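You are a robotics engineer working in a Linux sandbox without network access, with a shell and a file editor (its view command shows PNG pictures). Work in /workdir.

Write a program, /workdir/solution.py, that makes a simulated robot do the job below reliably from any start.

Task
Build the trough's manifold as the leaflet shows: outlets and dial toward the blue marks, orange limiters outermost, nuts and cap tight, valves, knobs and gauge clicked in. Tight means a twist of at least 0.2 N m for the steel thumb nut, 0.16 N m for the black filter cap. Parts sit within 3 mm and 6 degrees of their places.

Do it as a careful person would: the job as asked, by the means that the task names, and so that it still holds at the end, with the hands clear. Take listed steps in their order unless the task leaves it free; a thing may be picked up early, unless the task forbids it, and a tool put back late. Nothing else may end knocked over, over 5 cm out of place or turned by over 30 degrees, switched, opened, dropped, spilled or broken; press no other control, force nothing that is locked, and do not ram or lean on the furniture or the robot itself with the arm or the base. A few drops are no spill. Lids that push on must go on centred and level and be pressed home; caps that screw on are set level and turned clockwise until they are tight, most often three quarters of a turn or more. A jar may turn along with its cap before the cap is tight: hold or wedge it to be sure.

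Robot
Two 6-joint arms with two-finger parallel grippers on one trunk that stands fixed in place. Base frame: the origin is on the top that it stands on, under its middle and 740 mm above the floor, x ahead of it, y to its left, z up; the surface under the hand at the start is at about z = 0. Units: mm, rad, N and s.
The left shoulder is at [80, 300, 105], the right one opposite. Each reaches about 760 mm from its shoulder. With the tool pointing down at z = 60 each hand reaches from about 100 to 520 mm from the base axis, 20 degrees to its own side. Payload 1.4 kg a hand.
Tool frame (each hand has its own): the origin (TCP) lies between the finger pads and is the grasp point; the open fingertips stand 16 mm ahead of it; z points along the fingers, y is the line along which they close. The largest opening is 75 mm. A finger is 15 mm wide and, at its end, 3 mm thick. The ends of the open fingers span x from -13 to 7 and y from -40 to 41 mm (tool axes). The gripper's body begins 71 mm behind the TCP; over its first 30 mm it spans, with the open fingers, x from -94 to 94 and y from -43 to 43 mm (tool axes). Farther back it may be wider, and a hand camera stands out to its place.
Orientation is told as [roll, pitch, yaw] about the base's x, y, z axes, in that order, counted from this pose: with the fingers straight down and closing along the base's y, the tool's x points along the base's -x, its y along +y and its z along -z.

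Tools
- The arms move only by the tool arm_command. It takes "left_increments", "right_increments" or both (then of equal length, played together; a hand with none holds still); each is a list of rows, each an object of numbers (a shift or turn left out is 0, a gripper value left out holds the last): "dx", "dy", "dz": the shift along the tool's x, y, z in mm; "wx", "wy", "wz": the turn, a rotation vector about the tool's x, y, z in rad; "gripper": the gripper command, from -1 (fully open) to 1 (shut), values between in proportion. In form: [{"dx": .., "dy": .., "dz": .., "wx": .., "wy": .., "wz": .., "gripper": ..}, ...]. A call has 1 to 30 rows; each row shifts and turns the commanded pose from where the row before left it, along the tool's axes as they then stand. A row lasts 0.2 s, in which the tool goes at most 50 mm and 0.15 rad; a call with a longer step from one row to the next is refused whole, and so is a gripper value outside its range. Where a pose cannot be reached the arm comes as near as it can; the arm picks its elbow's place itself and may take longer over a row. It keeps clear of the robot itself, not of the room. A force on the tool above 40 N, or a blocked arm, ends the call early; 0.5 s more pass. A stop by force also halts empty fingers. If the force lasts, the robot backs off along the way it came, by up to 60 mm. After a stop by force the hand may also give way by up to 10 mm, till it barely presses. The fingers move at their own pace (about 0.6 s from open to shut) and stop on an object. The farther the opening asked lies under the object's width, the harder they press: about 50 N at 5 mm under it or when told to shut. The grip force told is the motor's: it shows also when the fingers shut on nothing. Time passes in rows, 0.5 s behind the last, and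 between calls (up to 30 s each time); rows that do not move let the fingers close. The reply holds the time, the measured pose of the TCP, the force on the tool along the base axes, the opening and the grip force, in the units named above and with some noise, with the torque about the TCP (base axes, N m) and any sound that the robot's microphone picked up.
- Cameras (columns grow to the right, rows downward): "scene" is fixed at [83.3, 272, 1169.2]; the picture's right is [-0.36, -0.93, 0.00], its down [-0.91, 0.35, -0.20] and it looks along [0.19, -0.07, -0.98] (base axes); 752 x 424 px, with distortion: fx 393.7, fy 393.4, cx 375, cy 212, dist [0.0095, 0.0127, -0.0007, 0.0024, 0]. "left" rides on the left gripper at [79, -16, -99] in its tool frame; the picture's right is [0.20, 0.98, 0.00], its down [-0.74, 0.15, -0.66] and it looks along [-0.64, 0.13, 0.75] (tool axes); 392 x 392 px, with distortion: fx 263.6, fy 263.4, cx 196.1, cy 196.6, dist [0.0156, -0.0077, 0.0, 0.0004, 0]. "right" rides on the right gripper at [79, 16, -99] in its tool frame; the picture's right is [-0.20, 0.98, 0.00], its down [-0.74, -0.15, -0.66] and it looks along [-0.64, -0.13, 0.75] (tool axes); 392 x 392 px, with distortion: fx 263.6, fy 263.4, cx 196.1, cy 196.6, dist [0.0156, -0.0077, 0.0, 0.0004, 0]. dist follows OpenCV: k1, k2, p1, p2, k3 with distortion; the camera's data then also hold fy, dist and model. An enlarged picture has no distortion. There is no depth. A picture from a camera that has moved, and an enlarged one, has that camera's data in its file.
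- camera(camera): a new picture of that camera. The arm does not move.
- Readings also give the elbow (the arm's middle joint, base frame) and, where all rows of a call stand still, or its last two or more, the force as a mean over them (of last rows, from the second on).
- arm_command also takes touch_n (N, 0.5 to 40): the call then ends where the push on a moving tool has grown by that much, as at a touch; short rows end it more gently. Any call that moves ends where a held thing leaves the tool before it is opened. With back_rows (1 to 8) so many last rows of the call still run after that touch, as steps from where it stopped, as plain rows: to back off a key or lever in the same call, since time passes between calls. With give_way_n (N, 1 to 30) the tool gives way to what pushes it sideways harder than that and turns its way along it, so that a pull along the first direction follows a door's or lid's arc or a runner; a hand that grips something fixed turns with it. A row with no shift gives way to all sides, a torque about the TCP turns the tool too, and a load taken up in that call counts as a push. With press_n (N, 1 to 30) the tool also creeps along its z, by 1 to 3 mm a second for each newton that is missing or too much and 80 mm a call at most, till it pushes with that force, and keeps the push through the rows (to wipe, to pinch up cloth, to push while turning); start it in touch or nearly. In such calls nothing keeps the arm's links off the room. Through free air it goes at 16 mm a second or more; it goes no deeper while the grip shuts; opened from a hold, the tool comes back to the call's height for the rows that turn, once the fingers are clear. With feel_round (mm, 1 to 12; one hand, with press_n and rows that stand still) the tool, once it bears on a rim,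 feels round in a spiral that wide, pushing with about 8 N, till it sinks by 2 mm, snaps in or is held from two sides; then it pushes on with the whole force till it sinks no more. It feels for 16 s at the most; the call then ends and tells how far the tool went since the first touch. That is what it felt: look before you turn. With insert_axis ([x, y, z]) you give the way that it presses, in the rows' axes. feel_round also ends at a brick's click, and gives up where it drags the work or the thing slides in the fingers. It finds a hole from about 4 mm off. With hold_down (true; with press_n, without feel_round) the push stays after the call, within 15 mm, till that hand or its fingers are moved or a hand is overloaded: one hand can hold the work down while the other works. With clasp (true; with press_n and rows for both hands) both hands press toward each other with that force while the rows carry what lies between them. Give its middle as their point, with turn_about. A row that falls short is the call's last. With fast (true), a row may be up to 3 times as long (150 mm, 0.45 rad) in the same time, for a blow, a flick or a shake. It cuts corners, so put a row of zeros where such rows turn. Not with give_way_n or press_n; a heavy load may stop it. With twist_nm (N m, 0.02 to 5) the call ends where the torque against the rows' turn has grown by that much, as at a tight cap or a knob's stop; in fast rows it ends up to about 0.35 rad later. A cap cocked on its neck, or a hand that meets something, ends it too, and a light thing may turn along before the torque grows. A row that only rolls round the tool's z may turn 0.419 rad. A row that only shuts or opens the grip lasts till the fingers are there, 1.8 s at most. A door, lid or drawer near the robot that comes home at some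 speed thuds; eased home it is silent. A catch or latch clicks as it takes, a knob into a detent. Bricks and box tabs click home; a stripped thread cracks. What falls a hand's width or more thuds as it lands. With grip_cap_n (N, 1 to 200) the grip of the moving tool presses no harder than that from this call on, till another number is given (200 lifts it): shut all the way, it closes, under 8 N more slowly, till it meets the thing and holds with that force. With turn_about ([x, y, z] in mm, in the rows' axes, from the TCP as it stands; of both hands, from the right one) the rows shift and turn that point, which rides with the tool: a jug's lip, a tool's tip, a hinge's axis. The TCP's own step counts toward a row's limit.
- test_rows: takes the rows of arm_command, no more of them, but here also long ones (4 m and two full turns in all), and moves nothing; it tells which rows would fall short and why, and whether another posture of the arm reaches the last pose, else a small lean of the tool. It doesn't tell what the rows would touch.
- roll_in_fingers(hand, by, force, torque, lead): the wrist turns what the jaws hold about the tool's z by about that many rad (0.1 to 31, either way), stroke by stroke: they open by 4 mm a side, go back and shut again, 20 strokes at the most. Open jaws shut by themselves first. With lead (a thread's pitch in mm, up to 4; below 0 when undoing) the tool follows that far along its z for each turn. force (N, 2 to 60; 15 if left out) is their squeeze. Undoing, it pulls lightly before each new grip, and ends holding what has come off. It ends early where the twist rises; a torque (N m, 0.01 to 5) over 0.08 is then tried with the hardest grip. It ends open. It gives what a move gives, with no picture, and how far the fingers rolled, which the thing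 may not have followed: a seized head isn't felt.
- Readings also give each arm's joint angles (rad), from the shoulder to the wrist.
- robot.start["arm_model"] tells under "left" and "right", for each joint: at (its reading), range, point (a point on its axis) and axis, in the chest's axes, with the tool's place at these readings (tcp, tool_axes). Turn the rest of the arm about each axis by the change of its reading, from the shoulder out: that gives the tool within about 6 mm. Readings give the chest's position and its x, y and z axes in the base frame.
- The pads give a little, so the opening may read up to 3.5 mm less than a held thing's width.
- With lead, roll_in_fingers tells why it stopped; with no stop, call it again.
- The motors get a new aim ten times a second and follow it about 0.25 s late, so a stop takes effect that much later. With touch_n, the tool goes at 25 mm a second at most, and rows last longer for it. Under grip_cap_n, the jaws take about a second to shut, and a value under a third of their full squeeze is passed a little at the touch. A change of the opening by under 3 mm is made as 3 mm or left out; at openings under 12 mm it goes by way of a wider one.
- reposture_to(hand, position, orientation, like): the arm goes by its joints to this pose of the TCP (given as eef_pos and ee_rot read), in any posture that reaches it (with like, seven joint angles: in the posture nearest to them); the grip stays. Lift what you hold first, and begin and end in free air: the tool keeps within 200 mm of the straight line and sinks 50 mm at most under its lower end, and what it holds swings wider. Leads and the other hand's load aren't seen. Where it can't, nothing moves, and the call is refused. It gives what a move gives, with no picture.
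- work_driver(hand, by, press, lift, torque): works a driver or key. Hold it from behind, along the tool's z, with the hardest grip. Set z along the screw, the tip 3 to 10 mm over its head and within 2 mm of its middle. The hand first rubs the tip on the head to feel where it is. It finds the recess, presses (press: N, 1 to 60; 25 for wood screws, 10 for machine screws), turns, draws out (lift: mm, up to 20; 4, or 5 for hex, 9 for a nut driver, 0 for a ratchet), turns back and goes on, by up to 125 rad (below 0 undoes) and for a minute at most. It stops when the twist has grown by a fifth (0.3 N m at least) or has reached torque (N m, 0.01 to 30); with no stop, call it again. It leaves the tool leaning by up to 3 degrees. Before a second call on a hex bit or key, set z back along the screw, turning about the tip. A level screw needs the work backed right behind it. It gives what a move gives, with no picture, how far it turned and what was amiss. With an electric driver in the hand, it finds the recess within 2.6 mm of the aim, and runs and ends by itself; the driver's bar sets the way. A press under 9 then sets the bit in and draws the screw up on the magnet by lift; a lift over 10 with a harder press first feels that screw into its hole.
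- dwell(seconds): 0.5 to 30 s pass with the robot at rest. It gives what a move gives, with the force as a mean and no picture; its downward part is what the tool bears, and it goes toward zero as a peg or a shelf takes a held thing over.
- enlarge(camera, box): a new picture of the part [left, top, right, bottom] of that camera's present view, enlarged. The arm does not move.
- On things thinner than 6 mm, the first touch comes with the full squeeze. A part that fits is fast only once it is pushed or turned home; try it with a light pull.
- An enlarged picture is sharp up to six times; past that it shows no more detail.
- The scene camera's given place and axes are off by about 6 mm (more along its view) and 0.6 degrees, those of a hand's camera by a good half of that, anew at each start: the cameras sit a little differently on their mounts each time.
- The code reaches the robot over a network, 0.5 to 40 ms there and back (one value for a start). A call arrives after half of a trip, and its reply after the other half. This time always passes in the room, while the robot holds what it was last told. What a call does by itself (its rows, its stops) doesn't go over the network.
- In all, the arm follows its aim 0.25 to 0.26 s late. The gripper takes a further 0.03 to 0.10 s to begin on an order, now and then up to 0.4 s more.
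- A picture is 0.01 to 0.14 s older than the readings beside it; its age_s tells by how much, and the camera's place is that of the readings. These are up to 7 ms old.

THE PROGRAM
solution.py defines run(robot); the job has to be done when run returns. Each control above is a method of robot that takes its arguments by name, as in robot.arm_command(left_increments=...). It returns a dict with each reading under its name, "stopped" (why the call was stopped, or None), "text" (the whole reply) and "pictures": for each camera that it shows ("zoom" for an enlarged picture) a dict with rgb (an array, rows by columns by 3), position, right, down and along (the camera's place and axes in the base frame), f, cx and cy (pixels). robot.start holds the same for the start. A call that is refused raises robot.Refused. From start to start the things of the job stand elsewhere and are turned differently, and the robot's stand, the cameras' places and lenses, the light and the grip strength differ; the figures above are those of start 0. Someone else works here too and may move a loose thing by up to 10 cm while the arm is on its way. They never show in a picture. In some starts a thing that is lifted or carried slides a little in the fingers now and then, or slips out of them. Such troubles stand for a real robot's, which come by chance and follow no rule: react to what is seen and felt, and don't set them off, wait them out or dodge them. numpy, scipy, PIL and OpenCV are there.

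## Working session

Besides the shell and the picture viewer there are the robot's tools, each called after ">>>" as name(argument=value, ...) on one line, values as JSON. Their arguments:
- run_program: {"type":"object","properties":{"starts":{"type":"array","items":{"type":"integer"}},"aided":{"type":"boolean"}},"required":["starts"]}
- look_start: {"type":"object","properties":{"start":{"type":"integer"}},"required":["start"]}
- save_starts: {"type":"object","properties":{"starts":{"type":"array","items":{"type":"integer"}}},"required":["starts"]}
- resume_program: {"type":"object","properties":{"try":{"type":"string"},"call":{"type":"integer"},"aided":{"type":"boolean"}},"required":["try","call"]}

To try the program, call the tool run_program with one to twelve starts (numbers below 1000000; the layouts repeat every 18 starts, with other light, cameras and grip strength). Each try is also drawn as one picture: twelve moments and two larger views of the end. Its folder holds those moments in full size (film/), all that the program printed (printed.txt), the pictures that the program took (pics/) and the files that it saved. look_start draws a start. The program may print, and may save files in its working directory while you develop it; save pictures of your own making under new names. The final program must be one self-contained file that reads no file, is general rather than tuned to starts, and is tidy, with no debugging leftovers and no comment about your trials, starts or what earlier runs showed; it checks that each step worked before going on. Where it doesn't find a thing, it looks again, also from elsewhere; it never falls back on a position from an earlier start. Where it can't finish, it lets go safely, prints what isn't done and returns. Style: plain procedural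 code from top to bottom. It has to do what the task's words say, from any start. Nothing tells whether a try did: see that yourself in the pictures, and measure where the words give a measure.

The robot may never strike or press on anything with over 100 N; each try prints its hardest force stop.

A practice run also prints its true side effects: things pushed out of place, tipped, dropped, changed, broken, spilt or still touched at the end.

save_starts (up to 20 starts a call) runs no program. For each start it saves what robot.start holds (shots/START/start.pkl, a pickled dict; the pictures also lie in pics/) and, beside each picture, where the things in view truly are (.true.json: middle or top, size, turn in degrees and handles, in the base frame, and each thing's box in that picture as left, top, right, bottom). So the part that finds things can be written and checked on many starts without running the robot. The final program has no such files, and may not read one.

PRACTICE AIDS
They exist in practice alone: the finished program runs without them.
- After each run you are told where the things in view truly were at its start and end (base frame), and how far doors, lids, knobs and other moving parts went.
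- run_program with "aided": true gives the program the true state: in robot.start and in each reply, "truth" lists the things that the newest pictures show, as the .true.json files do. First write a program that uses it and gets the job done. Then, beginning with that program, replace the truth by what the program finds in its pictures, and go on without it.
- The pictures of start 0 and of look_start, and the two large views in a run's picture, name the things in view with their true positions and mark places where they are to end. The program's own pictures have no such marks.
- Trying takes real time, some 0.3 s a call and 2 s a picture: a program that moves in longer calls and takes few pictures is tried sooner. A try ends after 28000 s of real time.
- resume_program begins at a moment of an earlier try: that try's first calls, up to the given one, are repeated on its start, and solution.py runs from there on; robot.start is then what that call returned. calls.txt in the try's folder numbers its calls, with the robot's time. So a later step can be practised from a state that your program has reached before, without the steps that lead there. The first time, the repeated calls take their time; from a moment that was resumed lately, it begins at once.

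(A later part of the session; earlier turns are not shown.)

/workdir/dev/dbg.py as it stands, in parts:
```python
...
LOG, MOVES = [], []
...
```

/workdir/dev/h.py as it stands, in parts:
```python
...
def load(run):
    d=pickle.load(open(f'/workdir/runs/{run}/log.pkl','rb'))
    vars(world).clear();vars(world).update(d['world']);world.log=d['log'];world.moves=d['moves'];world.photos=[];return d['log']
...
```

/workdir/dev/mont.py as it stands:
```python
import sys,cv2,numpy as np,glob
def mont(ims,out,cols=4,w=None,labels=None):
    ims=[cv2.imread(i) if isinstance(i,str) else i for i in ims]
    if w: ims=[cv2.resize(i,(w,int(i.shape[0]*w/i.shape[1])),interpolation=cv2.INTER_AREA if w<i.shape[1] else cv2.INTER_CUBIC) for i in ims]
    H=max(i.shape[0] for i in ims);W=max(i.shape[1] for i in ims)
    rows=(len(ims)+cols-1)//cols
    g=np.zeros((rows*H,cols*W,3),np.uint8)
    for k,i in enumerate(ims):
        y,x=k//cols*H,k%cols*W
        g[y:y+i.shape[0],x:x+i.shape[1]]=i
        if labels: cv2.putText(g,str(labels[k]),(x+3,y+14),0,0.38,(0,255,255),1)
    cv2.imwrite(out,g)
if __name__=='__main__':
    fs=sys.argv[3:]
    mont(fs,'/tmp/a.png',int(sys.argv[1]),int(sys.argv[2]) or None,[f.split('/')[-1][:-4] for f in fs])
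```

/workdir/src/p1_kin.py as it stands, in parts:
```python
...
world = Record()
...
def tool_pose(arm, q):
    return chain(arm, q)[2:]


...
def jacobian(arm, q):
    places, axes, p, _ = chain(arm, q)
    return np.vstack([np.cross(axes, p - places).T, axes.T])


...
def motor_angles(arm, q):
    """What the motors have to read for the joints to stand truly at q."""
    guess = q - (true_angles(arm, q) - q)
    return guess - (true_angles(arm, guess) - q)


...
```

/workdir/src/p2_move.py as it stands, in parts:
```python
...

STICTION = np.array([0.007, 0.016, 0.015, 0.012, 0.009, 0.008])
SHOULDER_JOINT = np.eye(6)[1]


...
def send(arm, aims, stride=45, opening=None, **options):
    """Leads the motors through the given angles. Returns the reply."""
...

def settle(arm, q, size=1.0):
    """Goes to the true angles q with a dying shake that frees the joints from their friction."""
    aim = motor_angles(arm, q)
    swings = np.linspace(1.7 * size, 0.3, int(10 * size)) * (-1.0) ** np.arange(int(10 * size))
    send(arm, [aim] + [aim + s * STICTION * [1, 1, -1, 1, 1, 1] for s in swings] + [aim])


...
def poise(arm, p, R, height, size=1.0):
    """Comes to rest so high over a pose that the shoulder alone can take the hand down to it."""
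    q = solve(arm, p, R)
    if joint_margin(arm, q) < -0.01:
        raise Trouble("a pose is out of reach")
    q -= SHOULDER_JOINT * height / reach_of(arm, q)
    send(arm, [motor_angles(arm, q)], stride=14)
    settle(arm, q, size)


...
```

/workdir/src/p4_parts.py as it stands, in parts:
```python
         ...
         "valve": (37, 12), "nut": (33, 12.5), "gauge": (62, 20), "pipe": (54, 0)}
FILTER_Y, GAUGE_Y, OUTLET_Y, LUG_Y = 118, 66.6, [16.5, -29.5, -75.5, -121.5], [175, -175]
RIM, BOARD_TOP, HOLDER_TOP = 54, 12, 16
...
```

```bash
cd /workdir && cat src/p7_plan.py src/p8_handle.py src/p9_job.py dev/e4.py dev/dbg.py dev/mk.sh
```

```text
# ---------------------------------------------------------------- choosing grips

# For each kind: its width in the fingers, the squeeze, and how far up it the fingertips end from above.
GRIPS = {"limiter": (15.7, 25, 9), "knob": (35, 50, 4), "cap": (37, 50, 13), "filter": (19, 20, 26),
         "valve": (24, 50, 13), "nut": (25, 50, 20), "gauge": (40, 50, 34), "pipe": (24.6, 50, 31)}
# For those that have to be stood up: how far up their axis the fingers cross it when they lie.
CROSSING = {"valve": 19, "nut": 27.5, "gauge": 42}
HOVER = 42


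def grip(point, lean, depth, width, cost, frame=np.eye(3)):
    """The tool's pose in a part's axes, its fingertips by depth past a point; lean 0 comes from above."""
    R = frame @ rot(1, -np.radians(lean)) @ DOWN
    return Record(p=point + R[:, 2] * (depth - 16), R=R, width=width, cost=cost)


def flipped(grips):
    """The grips, and the same with the camera on the other side."""
    return grips + [Record(**dict(vars(g), R=g.R @ rot(2, np.pi))) for g in grips]


def grips_for(kind, lying):
    width, _, tips = GRIPS[kind]
    if kind == "pipe":
        return [grip(np.array([0, OUTLET_Y[0], tips + abs(lean) / 7]), lean, 0, width,
                     0.5 * np.cos(yaw) ** 2 + abs(lean) / 60, rot(2, yaw))
                for yaw in np.radians(np.arange(0, 360, 15)) for lean in (0, -12, -24)]
    if not lying and kind == "gauge":
        return flipped([grip(tips * Z, 0, 0, 21.4, 0, rot(2, np.pi / 2)), grip(tips * Z, 0, 0, width, 0.3)])
    if not lying:
        return [grip((tips + 5 + 5.5 * np.sin(np.radians(abs(lean)))) * Z, lean, 5, width, abs(lean) / 25)
                for lean in (0, -10, -20, -30, -38, -45)]
    grips = [grip(CROSSING[kind] * Z, lean, 5.5, width, 0) for lean in np.arange(35, 130, 5)]
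    if kind == "gauge":
        grips += [grip(42 * Z, lean, 5.5, width, 0.1, rot(0, spin))
                  for lean in range(45, 136, 15) for spin in (-0.9, -0.45, 0.45, 0.9)]
    else:
        tall = SIZES[kind][0]
        grips += [grip(tall / 2 * Z, lean, 4.5, tall, 0.6, rot(0, np.pi / 2)) for lean in range(45, 136, 15)]
    return flipped(grips)


def is_lying(part):
    return part.R[2, 2] < 0.8


def spun(p, R, step=10):
    """A pose, turned about its own z in steps, with no cost for any of them."""
    turns = R @ rot(2, np.radians(np.arange(0, 360, step)))
    return Record(p=np.tile(p, (len(turns), 1)), R=turns, cost=np.zeros(len(turns)))


def only(p, R):
    return Record(p=p[None], R=R[None], cost=np.zeros(1))


def same_poses(part):
    """The poses that can't be told from the part's own."""
    if part.kind in ("pipe", "gauge"):
        return only(part.p, part.R)
    if not is_lying(part):
        return spun(part.p, part.R)
    spins = np.array([0, -0.18, 0.18, -0.36, 0.36])
    return Record(p=np.tile(part.p, (5, 1)), R=part.R @ rot(2, spins), cost=1.5 * abs(spins))


def merits(arm, part, poses, grips, play):
    """For each pose of a part and each grip: how well the arm can come down to it, from above 0 to 3."""
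    merit = np.zeros((len(poses.p), len(grips)))
    for width in {g.width for g in grips}:
        some = [i for i, g in enumerate(grips) if g.width == width]
        p = poses.p[:, None] + apply(poses.R[:, None], [grips[i].p for i in some])
        R = poses.R[:, None] @ np.array([grips[i].R for i in some])
        q = solve(arm, p, R)
        margin = joint_margin(arm, q)
        good = margin > 0.025
        if good.any():
            q = np.linspace(q[good], over(arm, q[good], HOVER), 3)
            gap = clearance(arm, q, width + play, skip=[part]).min(0)
            room = clearance(arm, q[0] - SHOULDER_JOINT * 0.02, width + play + 8, skip=[part])
            value = 1 + np.minimum(margin[good] / 0.25, 1) + np.clip(np.minimum(room / 9, gap / 2.5), 0, 1)
            merit[np.ix_(np.arange(len(p)), some)] += np.bincount(np.flatnonzero(good), value * (gap > 0.8),
                                                                  good.size).reshape(good.shape)
    return np.where(merit > 0, np.maximum(merit - poses.cost[:, None] - [g.cost for g in grips], 0.01), 0)


def best_move(arm, part, starts, goals, grips):
    """The best way for an arm to take a part from one of the starts to one of the goals, or None."""
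    taking = merits(arm, part, starts, grips, 16)
    usable = np.flatnonzero(taking.any(0))
    if not len(usable):
        return None
    taking, grips = taking[:, usable], [grips[i] for i in usable]
    setting = merits(arm, part, goals, grips, 8)
    if goals.R[0, 2, 2] > 0.8 > starts.R[0, 2, 2]:
        setting *= [abs(g.R[2, 1]) < 0.01 for g in grips]
    merit = np.minimum(taking.max(0), setting.max(0)) * (0.7 + 0.05 * (taking.max(0) + setting.max(0)))
    if not merit.any():
        return None
    g = merit.argmax()
    i, j = taking[:, g].argmax(), setting[:, g].argmax()
    return Record(arm=arm, grip=grips[g], merit=merit[g], start=(starts.p[i], starts.R[i]), goal=(goals.p[j], goals.R[j]))


def direct_move(part, goals):
    moves = [best_move(arm, part, same_poses(part), goals, grips_for(part.kind, is_lying(part))) for arm in world.arms]
    return max(filter(None, moves), key=lambda move: move.merit, default=None)


def free_spots(part):
    """Points of the bench with room for a part, the roomiest first."""
    points = GRID[::8, ::8].reshape(-1, 3)
    points = points[on_bench(points) & (points[:, 0] > 130)]
    room = np.minimum(block_gaps(points + 5 * Z, obstacles([part])), room_gaps(points + 99 * Z))
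    room = np.minimum(room, 70) - 0.12 * abs(np.min([length(points - arm.base) for arm in world.arms], 0) - 310)
    spots = []
    for i in np.argsort(-room):
        if room[i] > 22 and all(length(points[i] - spot) > 55 for spot in spots):
            spots.append(points[i])
    return spots


def relay_move(part, goals, enough):
    """A move to a free spot on the bench from which the part can then be taken to its goal, or None."""
    lying, best = is_lying(part), None
    grips = grips_for(part.kind, lying)
    for spot in free_spots(part)[:40]:
        for p, R in resting_poses(part.kind, spot)[:24:2]:
            staged = Record(**dict(vars(part), p=p, R=R))
            world.parts[:] = [staged if other is part else other for other in world.parts]
            onward = direct_move(staged, goals)
            world.parts[:] = [part if other is staged else other for other in world.parts]
            if onward and (best is None or onward.merit > best.merit):
                move = direct_move(part, same_poses(staged))
                if move:
                    move.merit = min(move.merit, onward.merit)
                    best = move if best is None or move.merit > best.merit else best
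        if best and best.merit > enough:
            break
    return best


# ---------------------------------------------------------------- taking parts

def levelled(R):
    """A lying part's axes, turned about its z so that its x points down."""
    return R @ rot(2, heading(-R[2]))


def note_rest(part, p, R):
    """Keeps where a part rests on the bench."""
    if part.kind == "pipe":
        R = rot(2, heading(R[:, 0]))
    elif R[2, 2] > 0.95 and part.kind != "gauge":
        R = np.eye(3)
    elif R[2, 2] < 0.8:
        R = levelled(R)
    part.p, part.R = p, R


def seen_at(arm, kind, p, R, within=7, covers=()):
    """The fit of a part in a close-up of the pose at which it is expected."""
    middle = p + R @ [0, OUTLET_Y[0], 40] if kind == "pipe" else middle_of(kind, p, R)
    view = close_up(arm, middle, 110 if kind == "pipe" else length(SIZES[kind]) / 2 + 6 + within)
    tilt = 0.012 if R[2, 2] > 0.95 else 0.04
    return find_shape(view, SHAPES[kind], [(p, R)], within, [6, 6, 1.5, tilt, tilt, 0.1], covers)


def search(part):
    """Finds a part that is not where it was, first near that place, then all over the bench."""
    if part.kind == "pipe":
        world.photos = []
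        for arm in world.arms:
            sweep(arm, bench_cells(part.p, 260), 4)
        return find_pipe()
    last, part.p = part.p, None
    arms = sorted(world.arms, key=lambda arm: length(arm.base - last))
    for arm, radius, count in [(arms[0], 130, 2), (arms[0], 220, 4), (arms[1], 220, 3),
                               (arms[0], 2000, 12), (arms[1], 2000, 12)]:
        world.sightings = []
        sweep(arm, bench_cells(last, radius), count, any_way=True)
        for sighting in sorted(world.sightings, key=lambda s: -s.weight):
            p, R = sighted_pose(sighting)
            known = [middle_of(other.kind, other.p, other.R) for other in world.parts if other.p is not None]
            apart = length(np.array(known)[:, :2] - middle_of(sighting.kind, p, R)[:2]).min()
            if (sighting.kind, sighting.colour) == (part.kind, part.colour) and apart > 15:
                return note_rest(part, p, R)
    part.p = last
    raise Trouble("a %s is lost" % part.kind)


def gripped(pose, grip):
    """The tool's pose for a grip on a part at a pose."""
    return pose[0] + pose[1] @ grip.p, pose[1] @ grip.R


def take(part, move):
    """Looks at a part from over it, grips it and lifts it."""
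    arm, grip = move.arm, move.grip
    p, R = gripped(move.start, grip)
    travel(arm, over(arm, solve(arm, p, R), HOVER), opening=grip.width + 16)
    rest(0.5)
    fit = seen_at(arm, part.kind, part.p, part.R)
    print("  see", part.kind, fit.p - part.p, round(fit.share, 2), round(fit.colour, 2), round(fit.count))
    if not is_clear(fit):
        search(part)
        raise Trouble("the %s had been moved" % part.kind)
    before = part.R
    note_rest(part, fit.p, fit.R)
    start = part.p, part.R @ before.T @ move.start[1]
    p, R = gripped(start, grip)
    poise(arm, p, R, 8)
    sink(arm, p[2])
    print("  at grip", (arm.p - p) @ R, turn_vector(R.T @ arm.R) * 1000)
    set_opening(arm, 0, GRIPS[part.kind][1])
    print("  width", arm.width, world.reply[arm.name + "_grip_force"])
    if abs(arm.width + 1.5 - grip.width) > 4:
        set_opening(arm, grip.width + 16)
        rise(arm, HOVER)
        raise Trouble("the fingers missed the %s" % part.kind)
    arm.held = Record(part=part, p=(start[0] - arm.p) @ arm.R, R=arm.R.T @ start[1], width=arm.width, grip=grip)
    part.last, part.p = part.p, None
    rise(arm, HOVER)
    measure_held(arm)


def held_pose(arm):
    return arm.p + arm.R @ arm.held.p, arm.R @ arm.held.R


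def hand_pose(arm, p, R):
    """The tool's pose that puts the held part at a pose."""
    R = R @ arm.held.R.T
    return p - R @ arm.held.p, R


def measure_held(arm):
    """Sees how the part sits in the fingers."""
    held, kind = arm.held, arm.held.part.kind
    rest(0.5)
    p, R = held_pose(arm)
    middle = p + R @ [0, OUTLET_Y[0], 40] if kind == "pipe" else middle_of(kind, p, R)
    view = close_up(arm, middle, 110 if kind == "pipe" else length(SIZES[kind]) / 2 + 9)
    view.p, view.R = (view.p - view.tool_p) @ view.tool_R, view.tool_R.T @ view.R
    view.tool_p, view.tool_R = np.zeros(3), np.eye(3)
    fit = find_shape(view, SHAPES[kind], [(held.p, held.R)], 6, [3, 3, 3, 0.03, 0.06, 0.03])
    print("  held", fit.p - held.p, turn_vector(fit.R @ held.R.T) * 1000, round(fit.share, 2), round(fit.count), arm.width)
    held.p, held.R = fit.p, fit.R
    return fit


# ---------------------------------------------------------------- setting parts down

def let_go(arm, spare=10):
    """Opens the fingers a little and goes up."""
    part = arm.held.part
    part.p, part.R = held_pose(arm)
    set_opening(arm, arm.held.grip.width + spare)
    arm.held = None
    rise(arm, HOVER)


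def carry_over(arm, p, R, height=HOVER):
    """Carries the held part to some height over a pose."""
    travel(arm, over(arm, solve(arm, *hand_pose(arm, p, R)), height))


def lay_down(arm, p, R):
    """Sets the held part on the bench."""
    part = arm.held.part
    carry_over(arm, p, R)
    measure_held(arm)
    hand_p, hand_R = hand_pose(arm, p, R)
    poise(arm, hand_p, hand_R, 8)
    sink(arm, hand_p[2] - 1.5, tries=2)
    let_go(arm, 14)
    note_rest(part, np.r_[part.p[:2], p[2]], part.R)


def site_on(things, point):
    """A point to set a part on, with the shape of the things round it, given as (shape, p, R)."""
    R = world.board.R
    form = joined([(form, (p - point) @ R, R.T @ axes) for form, p, axes in things], 200)
    return Record(form=form, p=point.copy(), R=R, radius=42)


def measure_site(arm, site, within=6):
    """Corrects a site's pose by a close-up, so that it agrees with where this hand is taken to be."""
    view = close_up(arm, site.p, site.radius)
    covers = [] if arm.held is None else [(SHAPES[arm.held.part.kind], *held_pose(arm))]
    fit = find_shape(view, site.form, [(site.p, site.R)], within, [4, 4, 2, 0.01, 0.01, 0.01], covers)
    print("  site", fit.p - site.p, turn_vector(fit.R @ site.R.T) * 1000, round(fit.share, 2), round(fit.count))
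    if fit.share > 0.45 and fit.count > 30:
        site.p, site.R = fit.p, fit.R
    return fit


def miss_below(arm, site, feet):
    """By how much the held part's feet would miss the site's, were the shoulder to lower it."""
    height = held_pose(arm)[0][2] - site.p[2]
    p, R = tool_pose(arm, arm.q + SHOULDER_JOINT * height / reach_of(arm, arm.q))
    return (p + (arm.held.p + feet @ arm.held.R.T) @ R.T - site.p - feet @ site.R.T)[:, :2]


def depth_in(arm, site):
    """How far the held part's foot has gone below a site."""
    return site.p[2] - held_pose(arm)[0][2]


def line_up(arm, site, R, feet):
    """Brings the held part to rest just over a site; R is its turn in the site's axes."""
    bias = np.zeros(3)
    for attempt in range(5):
        measure_held(arm)
        measure_site(arm, site)
        miss = miss_below(arm, site, feet)
        print("  miss", miss.ravel(), round(depth_in(arm, site), 1))
        if attempt and length(miss).max() < 0.6 + 0.25 * attempt:
            return
        if attempt > 1:
            bias[:2] -= 0.5 * miss.mean(0)
        poise(arm, *hand_pose(arm, site.p + bias, site.R @ R), 8)


def wiggle(arm, size):
    """Circles the hand's aim sideways, so that a part that bears on a rim finds its way in."""
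    p, R = aimed_pose(arm)
    turns = np.arange(1, 17) * np.pi / 4
    shifts = rot(2, turns)[:, :, 0] * (size * np.sin(turns / 4))[:, None]
    q = solve(arm, p, R)
    steps = np.linalg.solve(jacobian(arm, q), np.c_[shifts, 0 * shifts].T).T
    steps += 0.8 * STICTION * np.tanh(steps / 0.001) * [1, 0, 1, 1, 1, 1]
    send(arm, motor_angles(arm, q + steps))


def set_in(arm, site, R, depth, feet=np.zeros((1, 3))):
    """Lowers the held part by about depth into a site, and tries anew where it stays on the rim."""
    carry_over(arm, site.p, R, 22)
    R = site.R.T @ R
    entry = min(depth, 5)
    for attempt in range(4):
        line_up(arm, site, R, feet)
        sink(arm, arm.p[2] + depth_in(arm, site) - entry, tries=2)
        print("  entry", round(depth_in(arm, site), 1))
        for size in (1.5, 3):
            if depth_in(arm, site) < entry - 1.7:
                wiggle(arm, size)
                print("  wiggled", round(depth_in(arm, site), 1))
        if depth_in(arm, site) > entry - 1.7:
            if depth > entry + 1:
                p = aimed_pose(arm)[0] - (depth - depth_in(arm, site)) * Z
                follow(arm, line_to(arm, p), stride=5)
                sink(arm, arm.p[2] + depth_in(arm, site) - depth, tries=1)
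            print("  depth", round(depth_in(arm, site), 1))
            return
        rise(arm, 14)
    raise Trouble("the %s does not go in" % arm.held.part.kind)


def fetch(part, goals):
    """Gets a part into a hand that can take it to one of the goals. Returns that move."""
    for _ in range(6):
        move, final = direct_move(part, goals), True
        if move is None or move.merit < 1.5:
            relay = relay_move(part, goals, 2.0)
            if relay and (move is None or relay.merit > move.merit + 0.3):
                move, final = relay, False
        if move is None:
            raise Trouble("no hand can take the %s to its place" % part.kind)
        print(part.kind, move.arm.name, round(move.merit, 1), "final" if final else "relay", part.p)
        try:
            take(part, move)
        except Trouble as trouble:
            print("  !", trouble)
            continue
        if final:
            return move
        lay_down(move.arm, *move.goal)
    raise Trouble("the %s can't be picked up" % part.kind)


# ---------------------------------------------------------------- the steps of the job

def mount_pipe():
    board, pipe = world.board, world.pipe
    move = fetch(pipe, only(board.p, board.R))
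    site = site_on([(SHAPES["board"], board.p, board.R)], on_board(0, 0, 24))
    site.radius = 150
    set_in(move.arm, site, board.R, 24, feet=np.array([[0, y, 0] for y in LUG_Y]))
    let_go(move.arm)
    pipe.p, pipe.R, pipe.placed = board.p, board.R, True
def run(robot):
    if not begin(robot): survey(); checkpoint('survey')
    try:
        mount_pipe()
        checkpoint('pipe')
    finally:
        save()


# ================= development only
import pickle, time, os, glob, traceback
np.set_printoptions(precision=1, suppress=True, linewidth=200)
LOG, MOVES = [], []
_view_of = view_of
def view_of(arm, picture):
    v = _view_of(arm, picture)
    pic = dict(picture); pic['rgb'] = cv2.imencode('.png', picture['rgb'])[1]
    LOG.append(dict(arm=arm.name, pic=pic, width=arm.width, errors=arm.errors.copy(), wood=arm.wood.copy(), t=world.reply['t'], tag=getattr(world, 'tag', None),
                    held=arm.held and (arm.held.part.kind, arm.held.p, arm.held.R)))
    v.index = len(LOG) - 1
    return v
_close_up = close_up
def close_up(*a, **k):
    v = _close_up(*a, **k); LOG[-1]['range'] = v.range
    return v
_find_shape = find_shape
def find_shape(view, form, poses, within, spread, covers=(), tries=3):
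    fit = _find_shape(view, form, poses, within, spread, covers, tries)
    if world.pipe is not None:
        LOG[view.index].setdefault('fits', []).append(dict(form=form, poses=poses, within=within, spread=spread, covers=covers, fit=fit, cam=(view.p, view.R, view.tool_p, view.tool_R)))
    return fit
_take_readings = take_readings
def take_readings(reply):
    _take_readings(reply)
    MOVES.append(dict({k: v for k, v in reply.items() if k != 'pictures'}, aims=[a.aim for a in world.arms], reads=[a.read for a in world.arms], known=[a.aim_known for a in world.arms], tag=getattr(world, 'tag', None)))
    return reply
class Counter:
    def __init__(self, robot): self.r, self.n = robot, 0
    def __getattr__(self, k):
        v = getattr(self.r, k)
        if k in ('start', 'Refused'): return v
        def f(**kw):
            self.n += 1
            return v(**kw)
        return f
def frozen():
    return {k: v for k, v in vars(world).items() if k not in ('robot', 'photos')}
def save():
    pickle.dump(dict(world=frozen(), log=LOG, moves=MOVES), open('log.pkl', 'wb'))
def _key(r): return np.r_[r['t'], r['left_eef_pos'], r['right_eef_pos']]
def checkpoint(name):
    rest(0.5)
    run = os.path.basename(os.getcwd())
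    print('CHECKPOINT', name, 'call', world.robot.n, 't', world.reply['t'])
    data = pickle.dumps(dict(frozen(), calls=world.robot.n))
    pickle.dump((_key(world.reply), data), open(f'/workdir/ck/{run}_{name}.pkl', 'wb'))
def begin(robot):
    """True if resumed"""
    if robot.start.get('t', 0) < 1:
        set_up(Counter(robot)); return False
    found = [(pickle.load(open(f, 'rb')), f) for f in sorted(glob.glob('/workdir/ck/*.pkl'))[::-1]]
    (key, data), f = min(found, key=lambda x: length(x[0][0] - _key(robot.start)))
    print('resumed', f, length(key - _key(robot.start)).round(1))
    vars(world).update(pickle.loads(data)); world.robot = Counter(robot); world.robot.n = world.calls; world.photos = []
    take_readings(robot.start)
    return True
#!/bin/bash
cd /workdir; cat src/p*.py dev/dbg.py "$@" > solution.py
```

```bash
cd /workdir && cat dev/h.py; cat /tmp/plan.py; ls /tmp/*.pkl; ls runs/016_start0; cat runs/016_start0/printed.txt; tail -50 runs/016_start0/calls.txt | cut -c1-160
```

```text
"""offline harness"""
import pickle,sys,glob,json,time
sys.path.insert(0,'/workdir/dev')
for _f in sorted(glob.glob('/workdir/src/p*.py')): exec(compile(open(_f).read(),_f,'exec'))
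from mont import mont
np.set_printoptions(precision=2,suppress=True,linewidth=220)
TRUTH=pickle.load(open('/workdir/dev/truth18.pkl','rb'))
def boot(s):
    d=pickle.load(open(f'/workdir/shots/{s%18}/start.pkl','rb'))
    set_up(Record(start=d)); return world.arms
def armof(n): return world.arms[n=='right']
def overlay(view,items,scale=1):
    im=cv2.resize(view.rgb[:,:,::-1].copy(),None,fx=scale,fy=scale,interpolation=cv2.INTER_CUBIC)
    for item in items:
        pts,px,n=outline(view,*item)
        if len(px)==0: continue
        pl,cl=edges_near(view,px,n,2);met=((abs(pl)<1.4)&(cl>0)).any(1)
        for u,ok in zip(px,met):
            cv2.circle(im,tuple(np.rint(((u+.5)*scale-.5)*16).astype(int)),16,(0,255,0) if ok else (0,0,255),-1,cv2.LINE_AA,4)
    return im

PAL=dict(blue=(255,0,0),green=(0,255,0),orange=(0,80,255),brass=(0,220,255),white=(255,255,255),black=(160,0,160))
def classmap(view):
    m=colours_of(view.arm,cv2.GaussianBlur(view.rgb,(0,0),0.8));im=np.zeros(view.rgb.shape,np.float32)+m['grey'][...,None]*110
    for k,c in PAL.items(): im=im*(1-m[k][...,None])+m[k][...,None]*c
    return im.astype(np.uint8)
def load(run):
    d=pickle.load(open(f'/workdir/runs/{run}/log.pkl','rb'))
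    vars(world).clear();vars(world).update(d['world']);world.log=d['log'];world.moves=d['moves'];world.photos=[];return d['log']
def loadck(name):
    vars(world).clear();vars(world).update(pickle.loads(pickle.load(open(f'/workdir/ck/{name}.pkl','rb'))[1]));world.photos=[]
def fitview(i,k=-1,scale=1):
    v=getview(i);f=world.log[i]['fits'][k];v.p,v.R,v.tool_p,v.tool_R=f['cam'];return v,f
def fitimg(i,k=-1):
    if 'fits' not in world.log[i]: return getview(i).rgb[:,:,::-1].copy()
    v,f=fitview(i,k);return overlay(v,[(f['form'],f['fit'].p,f['fit'].R,f['covers'])])
def sheet(idx,cols=4,w=None,out='/tmp/a.png'): mont([fitimg(i) for i in idx],out,cols,w,[str(i%len(world.log)) for i in idx])
def getview(i,keep=False):
    e=world.log[i];arm=armof(e['arm']);arm.width=e['width'];arm.wood=e['wood']
    if not keep: arm.errors=e['errors'].copy()
    v=view_of(arm,dict(e['pic'],rgb=cv2.imdecode(e['pic']['rgb'],1)));v.index=i;v.tag=e['tag'];v.range=e.get('range',220 if v.f>270 else 300);return v

KN={'mesh filter':'filter','flow limiter':'limiter','thumb nut':'nut','filter cap':'cap','valve head':'valve','valve knob':'knob','gauge':'gauge'}
def truth_of(s): return [(k,np.array(t['centre']),t) for t in TRUTH[s%18] for n,k in KN.items() if n in t['name']]
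exec(open('/workdir/dev/h.py').read())
def desc(m):
    R=m.start[1]@m.grip.R;R2=m.goal[1]@m.grip.R
    return f"{m.arm.name[0]}{m.merit:.1f}/{np.degrees(np.arccos(-R[2,2])):.0f}>{np.degrees(np.arccos(-R2[2,2])):.0f}"
def do(part,goals,out):
    t0=time.time();txt=part.kind[:3]+':'
    for k in range(3):
        m=direct_move(part,goals)
        if not m or m.merit<1.6:
            r=relay_move(part,goals,2.0)
            if r and (not m or r.merit>m.merit+0.3):
                txt+=desc(r)+'+';note_rest(part,*r.goal);continue
        break
    if m: txt+=desc(m);part.p,part.R=m.goal
    else: txt+='NONE'+str(part.p.round());part.p,part.R=goals.p[0],goals.R[0]
    part.placed=True;out.append(txt+(f'[{time.time()-t0:.0f}s]' if time.time()-t0>2 else ''))
def nxt(kind,colour=None): return [p for p in world.parts if p.kind==kind and not p.placed and colour in(None,p.colour)][0]
for s in map(int,sys.argv[1:]):
    vars(world).update(pickle.load(open(f'/tmp/w{s}.pkl','rb')));out=[];B=world.board
    do(world.pipe,only(B.p,B.R),out)
    for y in LUG_Y: do(nxt('nut'),spun(on_board(0,y,10),B.R),out)
    do(nxt('filter'),spun(on_board(0,FILTER_Y,30),B.R),out);do(nxt('cap'),spun(on_board(0,FILTER_Y,43),B.R),out)
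    for y,c in zip(OUTLET_Y,'orange green green orange'.split()): p=nxt('limiter',c);do(p,spun(on_board(0,y,47.5),B.R),out);p.p=on_board(0,y,26)
    for y in OUTLET_Y: do(nxt('valve'),spun(on_board(0,y,46),B.R),out)
    for y in OUTLET_Y: do(nxt('knob'),spun(on_board(0,y,72),B.R),out)
    hs=[spun(on_board(x,y+h,HOLDER_TOP-9-BOARD_TOP),B.R) for (x,y),_,holes in HOLDERS for h in holes]
    g=nxt('gauge');do(g,Record(**{k:np.concatenate([getattr(h,k) for h in hs]) for k in('p','R','cost')}),out)
    do(g,only(on_board(0,GAUGE_Y,45),B.R@rot(2,np.pi)),out)
    print(s,' '.join(out))
/tmp/cal2.pkl
/tmp/cal20.pkl
/tmp/cal25.pkl
/tmp/cal38.pkl
/tmp/cal7.pkl
/tmp/fits0.pkl
/tmp/fits1.pkl
/tmp/fits11.pkl
/tmp/fits17.pkl
/tmp/fits5.pkl
/tmp/fits8.pkl
/tmp/ov_cap.pkl
/tmp/ov_filter.pkl
/tmp/ov_gauge.pkl
/tmp/ov_knob.pkl
/tmp/ov_limiter.pkl
/tmp/ov_nut.pkl
/tmp/ov_valve.pkl
/tmp/w0.pkl
/tmp/w10.pkl
/tmp/w11.pkl
/tmp/w17.pkl
/tmp/w5.pkl
/tmp/w7.pkl
/tmp/x2.pkl
/tmp/x20.pkl
/tmp/x25.pkl
/tmp/x38.pkl
/tmp/x7.pkl
calls.txt
film
film.png
log.pkl
pics
printed.txt
solution.py
resumed /workdir/ck/015_start0_survey.pkl 0.3
pipe left 3.0 final [486.5 272.3   0. ]
  see pipe [-0.7 -1.8 -4. ] 0.78 0.8 84
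  at grip [0.5 0.1 1.4] [-4.9  1.7 -3.5]
  width 24.8 50.4
  held [-1.2 -1.2  0.1] [ 2.1 -5.6 -6.8] 0.87 91 24.8
  held [-0.2  0.   0.2] [ 1.8  0.4 -3.2] 0.85 90 24.8
  site [1.6 2.7 1.1] [-6.6 -0.8 -3.7] 0.72 39
  miss [-11.4   4.2  -4.6   4.3] -6.7
  held [ 0.7 -0.1 -0.3] [ 1.7 16.1 -1.3] 0.84 89 24.8
  site [-0.5 -3.5  0.1] [-1.  -2.9  3.8] 0.87 63
  miss [-1.8  7.5 -0.8  7.4] 0.9
  held [ 0.5 -0.1 -0.2] [ 2.1 12.3  0.4] 0.85 92 24.8
  site [ 0.3 -0.9  0. ] [ 1.6 -1.  -2.4] 0.89 62
  miss [-2.9  3.8 -0.9  3.8] 0.9
  held [ 0.3  0.  -0.2] [-0.   7.2 -0.1] 0.84 89 24.8
  site [-0.1 -0.2  0.1] [ 2.5 -2.1 -0.4] 0.9 61
  miss [-1.6 -0.1 -1.8 -0.1] 1.5
  held [ 0.3  0.  -0.1] [0.3 6.1 0.2] 0.84 89 24.8
  site [-0.1  0.4  0.1] [ 1.2 -1.5  1. ] 0.89 60
  miss [-1.  -0.7 -1.7 -0.7] 1.6
  entry 5.4
  depth 15.3
CHECKPOINT pipe call 266 t 226.7
217 165.5 s enlarge
218 166.2 s enlarge
219 166.3 s enlarge
220 175.3 s arm_command
221 178.4 s arm_command
222 179.4 s dwell
223 179.5 s camera
224 182.1 s dwell
225 183.4 s arm_command
226 184.5 s dwell
227 184.5 s enlarge
228 185.8 s arm_command
229 188.8 s arm_command
230 189.9 s arm_command
231 190.8 s arm_command
232 192.0 s arm_command
233 193.0 s dwell
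234 193.0 s enlarge
235 194.6 s arm_command
236 195.6 s dwell
237 195.6 s enlarge
238 195.8 s enlarge
239 196.8 s arm_command
240 199.7 s arm_command
241 200.7 s dwell
242 200.8 s enlarge
243 200.9 s enlarge
244 201.8 s arm_command
245 204.7 s arm_command
246 205.7 s dwell
247 205.8 s enlarge
248 205.9 s enlarge
249 206.8 s arm_command
250 209.7 s arm_command
251 210.7 s dwell
252 210.8 s enlarge
253 211.0 s enlarge
254 211.8 s arm_command
255 214.7 s arm_command
256 215.8 s dwell
257 215.8 s enlarge
258 216.0 s enlarge
259 216.8 s arm_command
260 219.8 s arm_command
261 221.1 s arm_command
262 222.4 s arm_command
263 223.6 s arm_command
264 224.5 s arm_command
265 225.7 s arm_command
266 226.7 s dwell
```

```bash
cd /workdir && ls runs/016_start0/film | head -20; ls start0/pics shots/0; python -c "
import pickle
T=pickle.load(open('dev/truth18.pkl','rb'))
for t in T[0]: print({k:v for k,v in t.items() if k not in ('box',)})
" | cut -c1-260
```

```text
00_0s.png
01_18s.png
02_34s.png
03_46s.png
04_65s.png
05_85s.png
06_105s.png
07_124s.png
08_146s.png
09_162s.png
10_196s.png
11_227s.png
shots/0:
pics
start.pkl

start0/pics:
000_left.json
000_left.png
000_right.json
000_right.png
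000_scene.json
000_scene.png
{'name': 'brass manifold pipe', 'centre': [487.0, 276.0, 27.0], 'size': [372.0, 67.0, 54.0], 'yaw': -89.0, 'tilt': 0, 'foot_top_z': [0.0, 54.0]}
{'name': 'mesh filter', 'centre': [218.0, 644.0, 20.0], 'size': [19.0, 19.0, 40.0], 'yaw': 132.0, 'tilt': 0, 'foot_top_z': [0.0, 40.0]}
{'name': 'orange flow limiter', 'centre': [511.0, 34.0, 9.0], 'size': [16.0, 16.0, 18.0], 'yaw': 4.0, 'tilt': 0, 'foot_top_z': [0.0, 18.0]}
{'name': 'green flow limiter', 'centre': [199.0, 125.0, 9.0], 'size': [16.0, 16.0, 18.0], 'yaw': 92.0, 'tilt': 0, 'foot_top_z': [0.0, 18.0]}
{'name': 'green flow limiter', 'centre': [152.0, -199.0, 9.0], 'size': [16.0, 16.0, 18.0], 'yaw': -82.0, 'tilt': 0, 'foot_top_z': [0.0, 18.0]}
{'name': 'orange flow limiter', 'centre': [233.0, -52.0, 9.0], 'size': [16.0, 16.0, 18.0], 'yaw': 38.0, 'tilt': 0, 'foot_top_z': [0.0, 18.0]}
{'name': 'steel thumb nut', 'centre': [320.0, 562.0, 11.0], 'size': [25.0, 25.0, 33.0], 'yaw': 80.0, 'tilt': 77, 'foot_top_z': [-5.0, 27.0]}
{'name': 'steel thumb nut', 'centre': [222.0, 587.0, 11.0], 'size': [25.0, 25.0, 33.0], 'yaw': 164.0, 'tilt': 77, 'foot_top_z': [-5.0, 27.0]}
{'name': 'black filter cap', 'centre': [311.0, 714.0, 14.0], 'size': [37.0, 37.0, 28.0], 'yaw': 152.0, 'tilt': 0, 'foot_top_z': [0.0, 28.0]}
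{'name': 'white valve head', 'centre': [409.0, 210.0, 12.0], 'size': [24.0, 24.0, 37.0], 'yaw': -177.0, 'tilt': 90, 'foot_top_z': [0.0, 24.0]}
{'name': 'blue valve knob', 'centre': [250.0, -158.0, 8.0], 'size': [35.0, 35.0, 15.0], 'yaw': -70.0, 'tilt': 0, 'foot_top_z': [0.0, 15.0]}
{'name': 'white valve head', 'centre': [162.0, -280.0, 12.0], 'size': [24.0, 24.0, 37.0], 'yaw': -141.0, 'tilt': 90, 'foot_top_z': [0.0, 24.0]}
{'name': 'blue valve knob', 'centre': [596.0, -27.0, 8.0], 'size': [35.0, 35.0, 15.0], 'yaw': -4.0, 'tilt': 0, 'foot_top_z': [0.0, 15.0]}
{'name': 'white valve head', 'centre': [211.0, 183.0, 12.0], 'size': [24.0, 24.0, 37.0], 'yaw': -10.0, 'tilt': 90, 'foot_top_z': [0.0, 24.0]}
{'name': 'blue valve knob', 'centre': [563.0, -135.0, 8.0], 'size': [35.0, 35.0, 15.0], 'yaw': -134.0, 'tilt': 0, 'foot_top_z': [0.0, 15.0]}
{'name': 'white valve head', 'centre': [285.0, -9.0, 12.0], 'size': [24.0, 24.0, 37.0], 'yaw': 51.0, 'tilt': 90, 'foot_top_z': [0.0, 24.0]}
```

View /workdir/runs/016_start0/film.png

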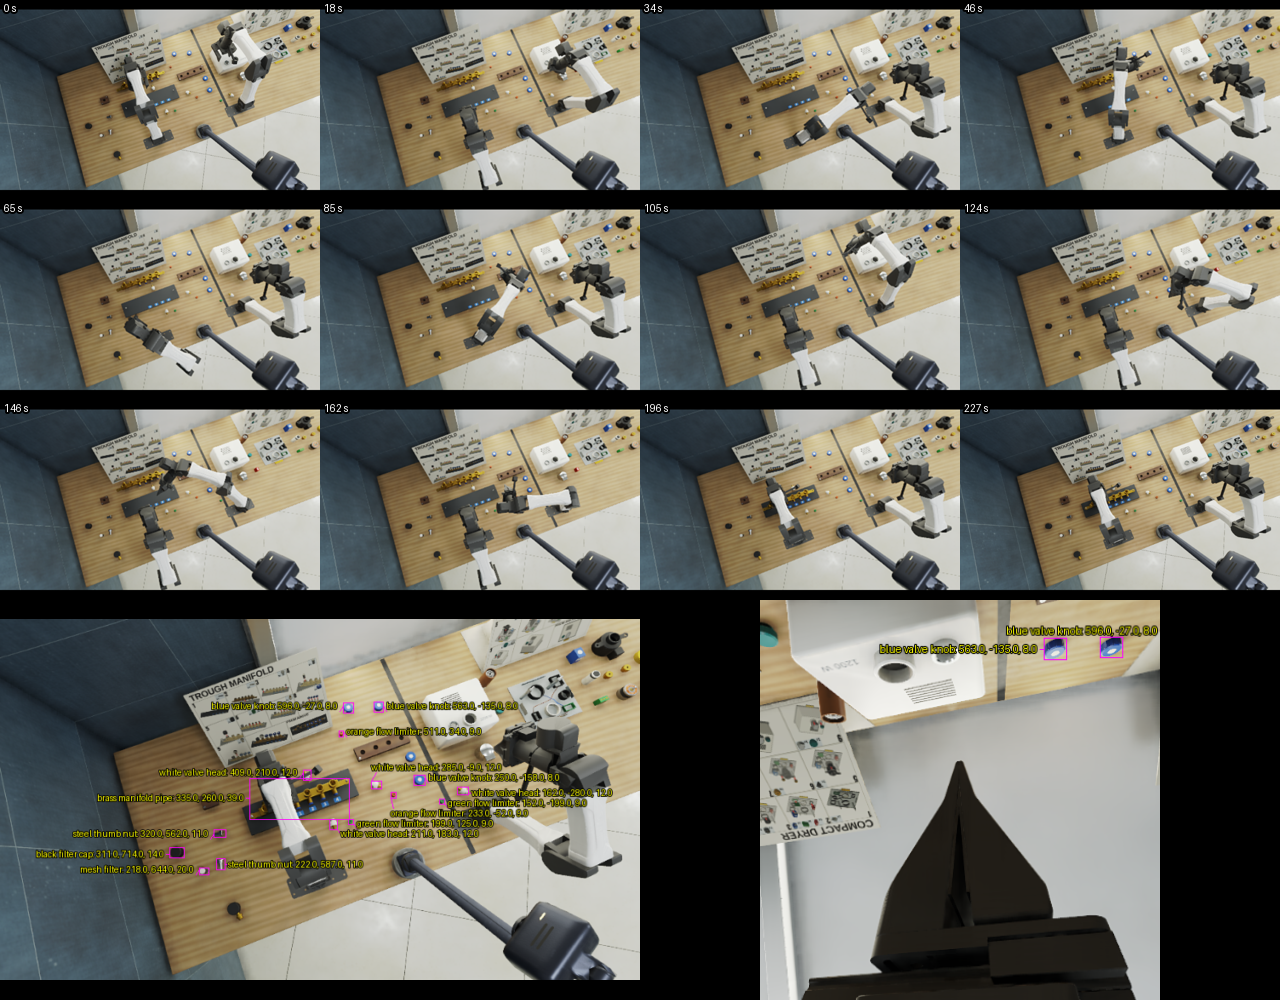

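```bash
cd /workdir && cat > /tmp/a.py <<'E'
exec(open('/workdir/dev/h.py').read())
load('016_start0')
arm=world.arms[0]
for m in world.moves[-16:]:
    a,r=m['aims'][0],m['reads'][0]
    print(m['t'],np.array(m['left_eef_pos']),tool_pose(arm,a)[0]-tool_pose(arm,r)[0],(a-r)*1000,m['left_contact_force'],m['left_ft_torque'],m['left_grip_width'])
print(world.moves[-3]['text'])
E
OMP_NUM_THREADS=1 python /tmp/a.py
```

```text
204.7 [335.9 280.   81.5] [ 2.78 -2.66  8.89] [ -0.42 -18.84 -13.59   5.91  16.21   3.23] [1.6, 0.8, -3.8] [-0.07, 0.0, -0.02] 24.8
205.7 [335.9 280.   81.5] [ 2.78 -2.66  8.89] [ -0.42 -18.84 -13.59   5.91  16.21   3.23] [1.4, 0.9, -3.7] [-0.07, -0.01, 0.01] 24.8
206.8 [335.9 276.6  81.4] [ 4.06 -2.15  9.08] [ -3.42 -14.05 -20.31   8.85   8.33  -4.89] [-2.9, 1.0, -6.1] [-0.05, -0.02, 0.0] 24.8
209.7 [336.2 275.9  81. ] [ 3.76 -1.45  9.48] [  0.37 -19.02 -16.56   5.84  10.25  -0.95] [2.9, 0.6, -4.1] [-0.14, 0.0, -0.01] 24.8
210.7 [336.2 275.9  81. ] [ 3.76 -1.45  9.48] [  0.37 -19.02 -16.56   5.84  10.25  -0.95] [1.0, 1.6, -4.5] [-0.14, 0.0, 0.02] 24.8
211.8 [336.1 275.9  81. ] [ 4.57 -1.72  9.63] [ -6.61 -19.48 -17.95   4.32   0.53  -7.32] [-0.9, 0.9, -6.2] [-0.07, -0.07, -0.04] 24.8
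214.7 [336.4 275.9  81. ] [ 4.27 -1.72  9.63] [ -2.23 -20.76 -15.65   2.8    7.58  -3.02] [1.1, 0.2, -5.8] [-0.09, -0.05, 0.04] 24.8
215.8 [336.6 275.6  81. ] [ 4.07 -1.42  9.63] [ -1.09 -21.48 -14.91   2.74   7.59  -1.88] [1.2, 0.5, -4.8] [-0.12, -0.05, 0.01] 24.8
216.8 [336.6 275.6  81. ] [ 4.6  -0.68  9.76] [ -2.93 -21.22 -16.66   2.73   0.33  -4.89] [0.7, -0.1, -5.5] [-0.11, -0.03, -0.02] 24.8
219.8 [336.3 275.7  80.9] [ 4.9  -0.78  9.86] [ -0.14 -17.46 -20.18   5.08   5.51  -1.32] [0.7, -0.5, -4.7] [-0.13, -0.01, 0.04] 24.8
221.1 [337.9 276.2  77.3] [ 2.45 -1.31  2.28] [  0.27   3.   -11.03   3.41   8.8   -2.07] [-1.5, -0.1, -4.0] [-0.14, -0.07, -0.03] 24.8
222.4 [338.6 277.6  68.2] [ 1.75 -2.71 -7.13] [ -1.64   8.95  21.78 -35.67  13.79  -0.97] [3.1, 1.3, 6.5] [-0.01, 0.12, 0.03] 24.8
223.6 [338.6 277.7  67.5] [ -0.24  -2.89 -16.93] [ -1.7   38.92  30.2  -44.4   14.28  -1.31] [-3.3, 1.9, 10.8] [0.15, -0.01, 0.02] 24.8
224.5 [337.8 276.6  56. ] [ 0.56 -1.79 -5.43] [ -0.25  11.66  11.35 -19.13  10.32  -0.6 ] [0.1, 0.1, 0.7] [0.01, 0.05, -0.04] 34.6
225.7 [340.1 277.   99. ] [-1.49 -0.37  3.92] [ -1.08 -15.65   0.58   5.52   0.07   0.8 ] [-1.7, 0.6, -1.8] [0.01, -0.08, -0.03] 34.6
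226.7 [340.5 277.   99.1] [-1.89 -0.37  3.82] [ -0.97 -15.3    0.67   7.09   0.16   0.78] [-1.2, -0.6, -1.6] [0.01, -0.06, -0.04] 34.6
t: 224.5
left_eef_pos: [337.8, 276.6, 56.0]
left_ee_rot: [0.03, -0.063, 1.653]
left_contact_force: [0.1, 0.1, 0.7]
left_mean force: [-1.15, 0.63, 4.07]
left_ft_torque: [0.01, 0.05, -0.04]
left_grip_width: 34.6
left_grip_force: 0.0
left_joint angles: [-0.038, 0.077, 0.0, 2.014, 1.084, 1.632, 1.616]
left_elbow: [99.7, 302.0, 368.0]
right_eef_pos: [213.0, -286.6, 278.5]
right_ee_rot: [0.112, -0.791, -0.07]
right_contact_force: [0.2, -0.7, 0.2]
right_mean force: [0.3, -0.45, 0.78]
right_ft_torque: [-0.01, -0.02, -0.02]
right_grip_width: 0.0
right_grip_force: 38.6
right_joint angles: [0.012, -0.761, 0.0, 1.768, 1.34, 1.518, 0.058]
right_elbow: [-102.0, -301.9, 296.1]
left joints allow a turn about the tool's z of: [3.84, -0.349]
chest position: [0.1, -0.2, 105.0]
chest axes: [[1.0, 0.0, 0.0], [0.0, 1.0, 0.0], [0.0, 0.0, 1.0]]
```

```bash
cd /workdir && python - <<'E'
import re
def sub(f,a,b,n=1):
    s=open(f).read(); assert s.count(a)>=1,(f,a); open(f,'w').write(s.replace(a,b) if n==0 else s.replace(a,b,n))
for f in ['p2_move','p6_survey','p8_handle']:
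    sub(f'src/{f}.py','print(','trace(',0)
sub('src/p7_plan.py','0.5 * np.cos(yaw) ** 2','0.9 * np.sin(yaw) ** 2')
sub('src/p2_move.py','''STICTION = np.array([0.007, 0.016, 0.015, 0.012, 0.009, 0.008])
''','''STICTION = np.array([0.007, 0.016, 0.015, 0.012, 0.009, 0.008])
STIFFNESS = np.array([58, 58, 58, 12, 12, 12]) * 1000.0
''')
sub('src/p2_move.py','''def settle(arm, q, size=1.0):
    """Goes to the true angles q with a dying shake that frees the joints from their friction."""
    aim = motor_angles(arm, q)
''','''def yielding(arm, q, force):
    """How far the joints give way to a force on the tool."""
    return jacobian(arm, q)[:3].T @ force / STIFFNESS


def settle(arm, q, size=1.0):
    """Goes to the true angles q with a dying shake that frees the joints from their friction."""
    aim = motor_angles(arm, q) - yielding(arm, q, -Z * (WEIGHTS.get(arm.held.part.kind, 0) if arm.held else 0))
''')
sub('src/p2_move.py','''    send(arm, [motor_angles(arm, q)], stride=14)
    settle(arm, q, size)''','''    settle(arm, q, size)''')
sub('src/p2_move.py','''    send(arm, [aim] + [aim + s''','''    send(arm, [aim], stride=14)
    send(arm, [aim + s''')
sub('src/p4_parts.py','''FILTER_Y, GAUGE_Y''','''WEIGHTS = {"pipe": 4.5, "nut": 0.6, "gauge": 0.6}
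FILTER_Y, GAUGE_Y''')
s=open('dev/dbg.py').read()
s=s.replace("LOG, MOVES = [], []\n","LOG, MOVES = [], []\ntrace = print\n")
open('dev/dbg.py','w').write(s)
s=open('dev/h.py').read()
s=s.replace("from mont import mont\n","from mont import mont\ntrace=print\n")
open('dev/h.py','w').write(s)
E
cat > /tmp/a.py <<'E'
exec(open('/workdir/dev/h.py').read())
load('016_start0')
arm=world.arms[0]
m=world.moves[-7]
q=m['reads'][0]
print(-yielding(arm,q,-4.5*Z)*1000, jacobian(arm,q)[:3].T@Z)
E
OMP_NUM_THREADS=1 python /tmp/a.py
```

```text
[ -0.   -19.8  -19.68  -2.07  12.92  -0.28] [   0.   -255.22 -253.61   -5.53   34.45   -0.75]
```

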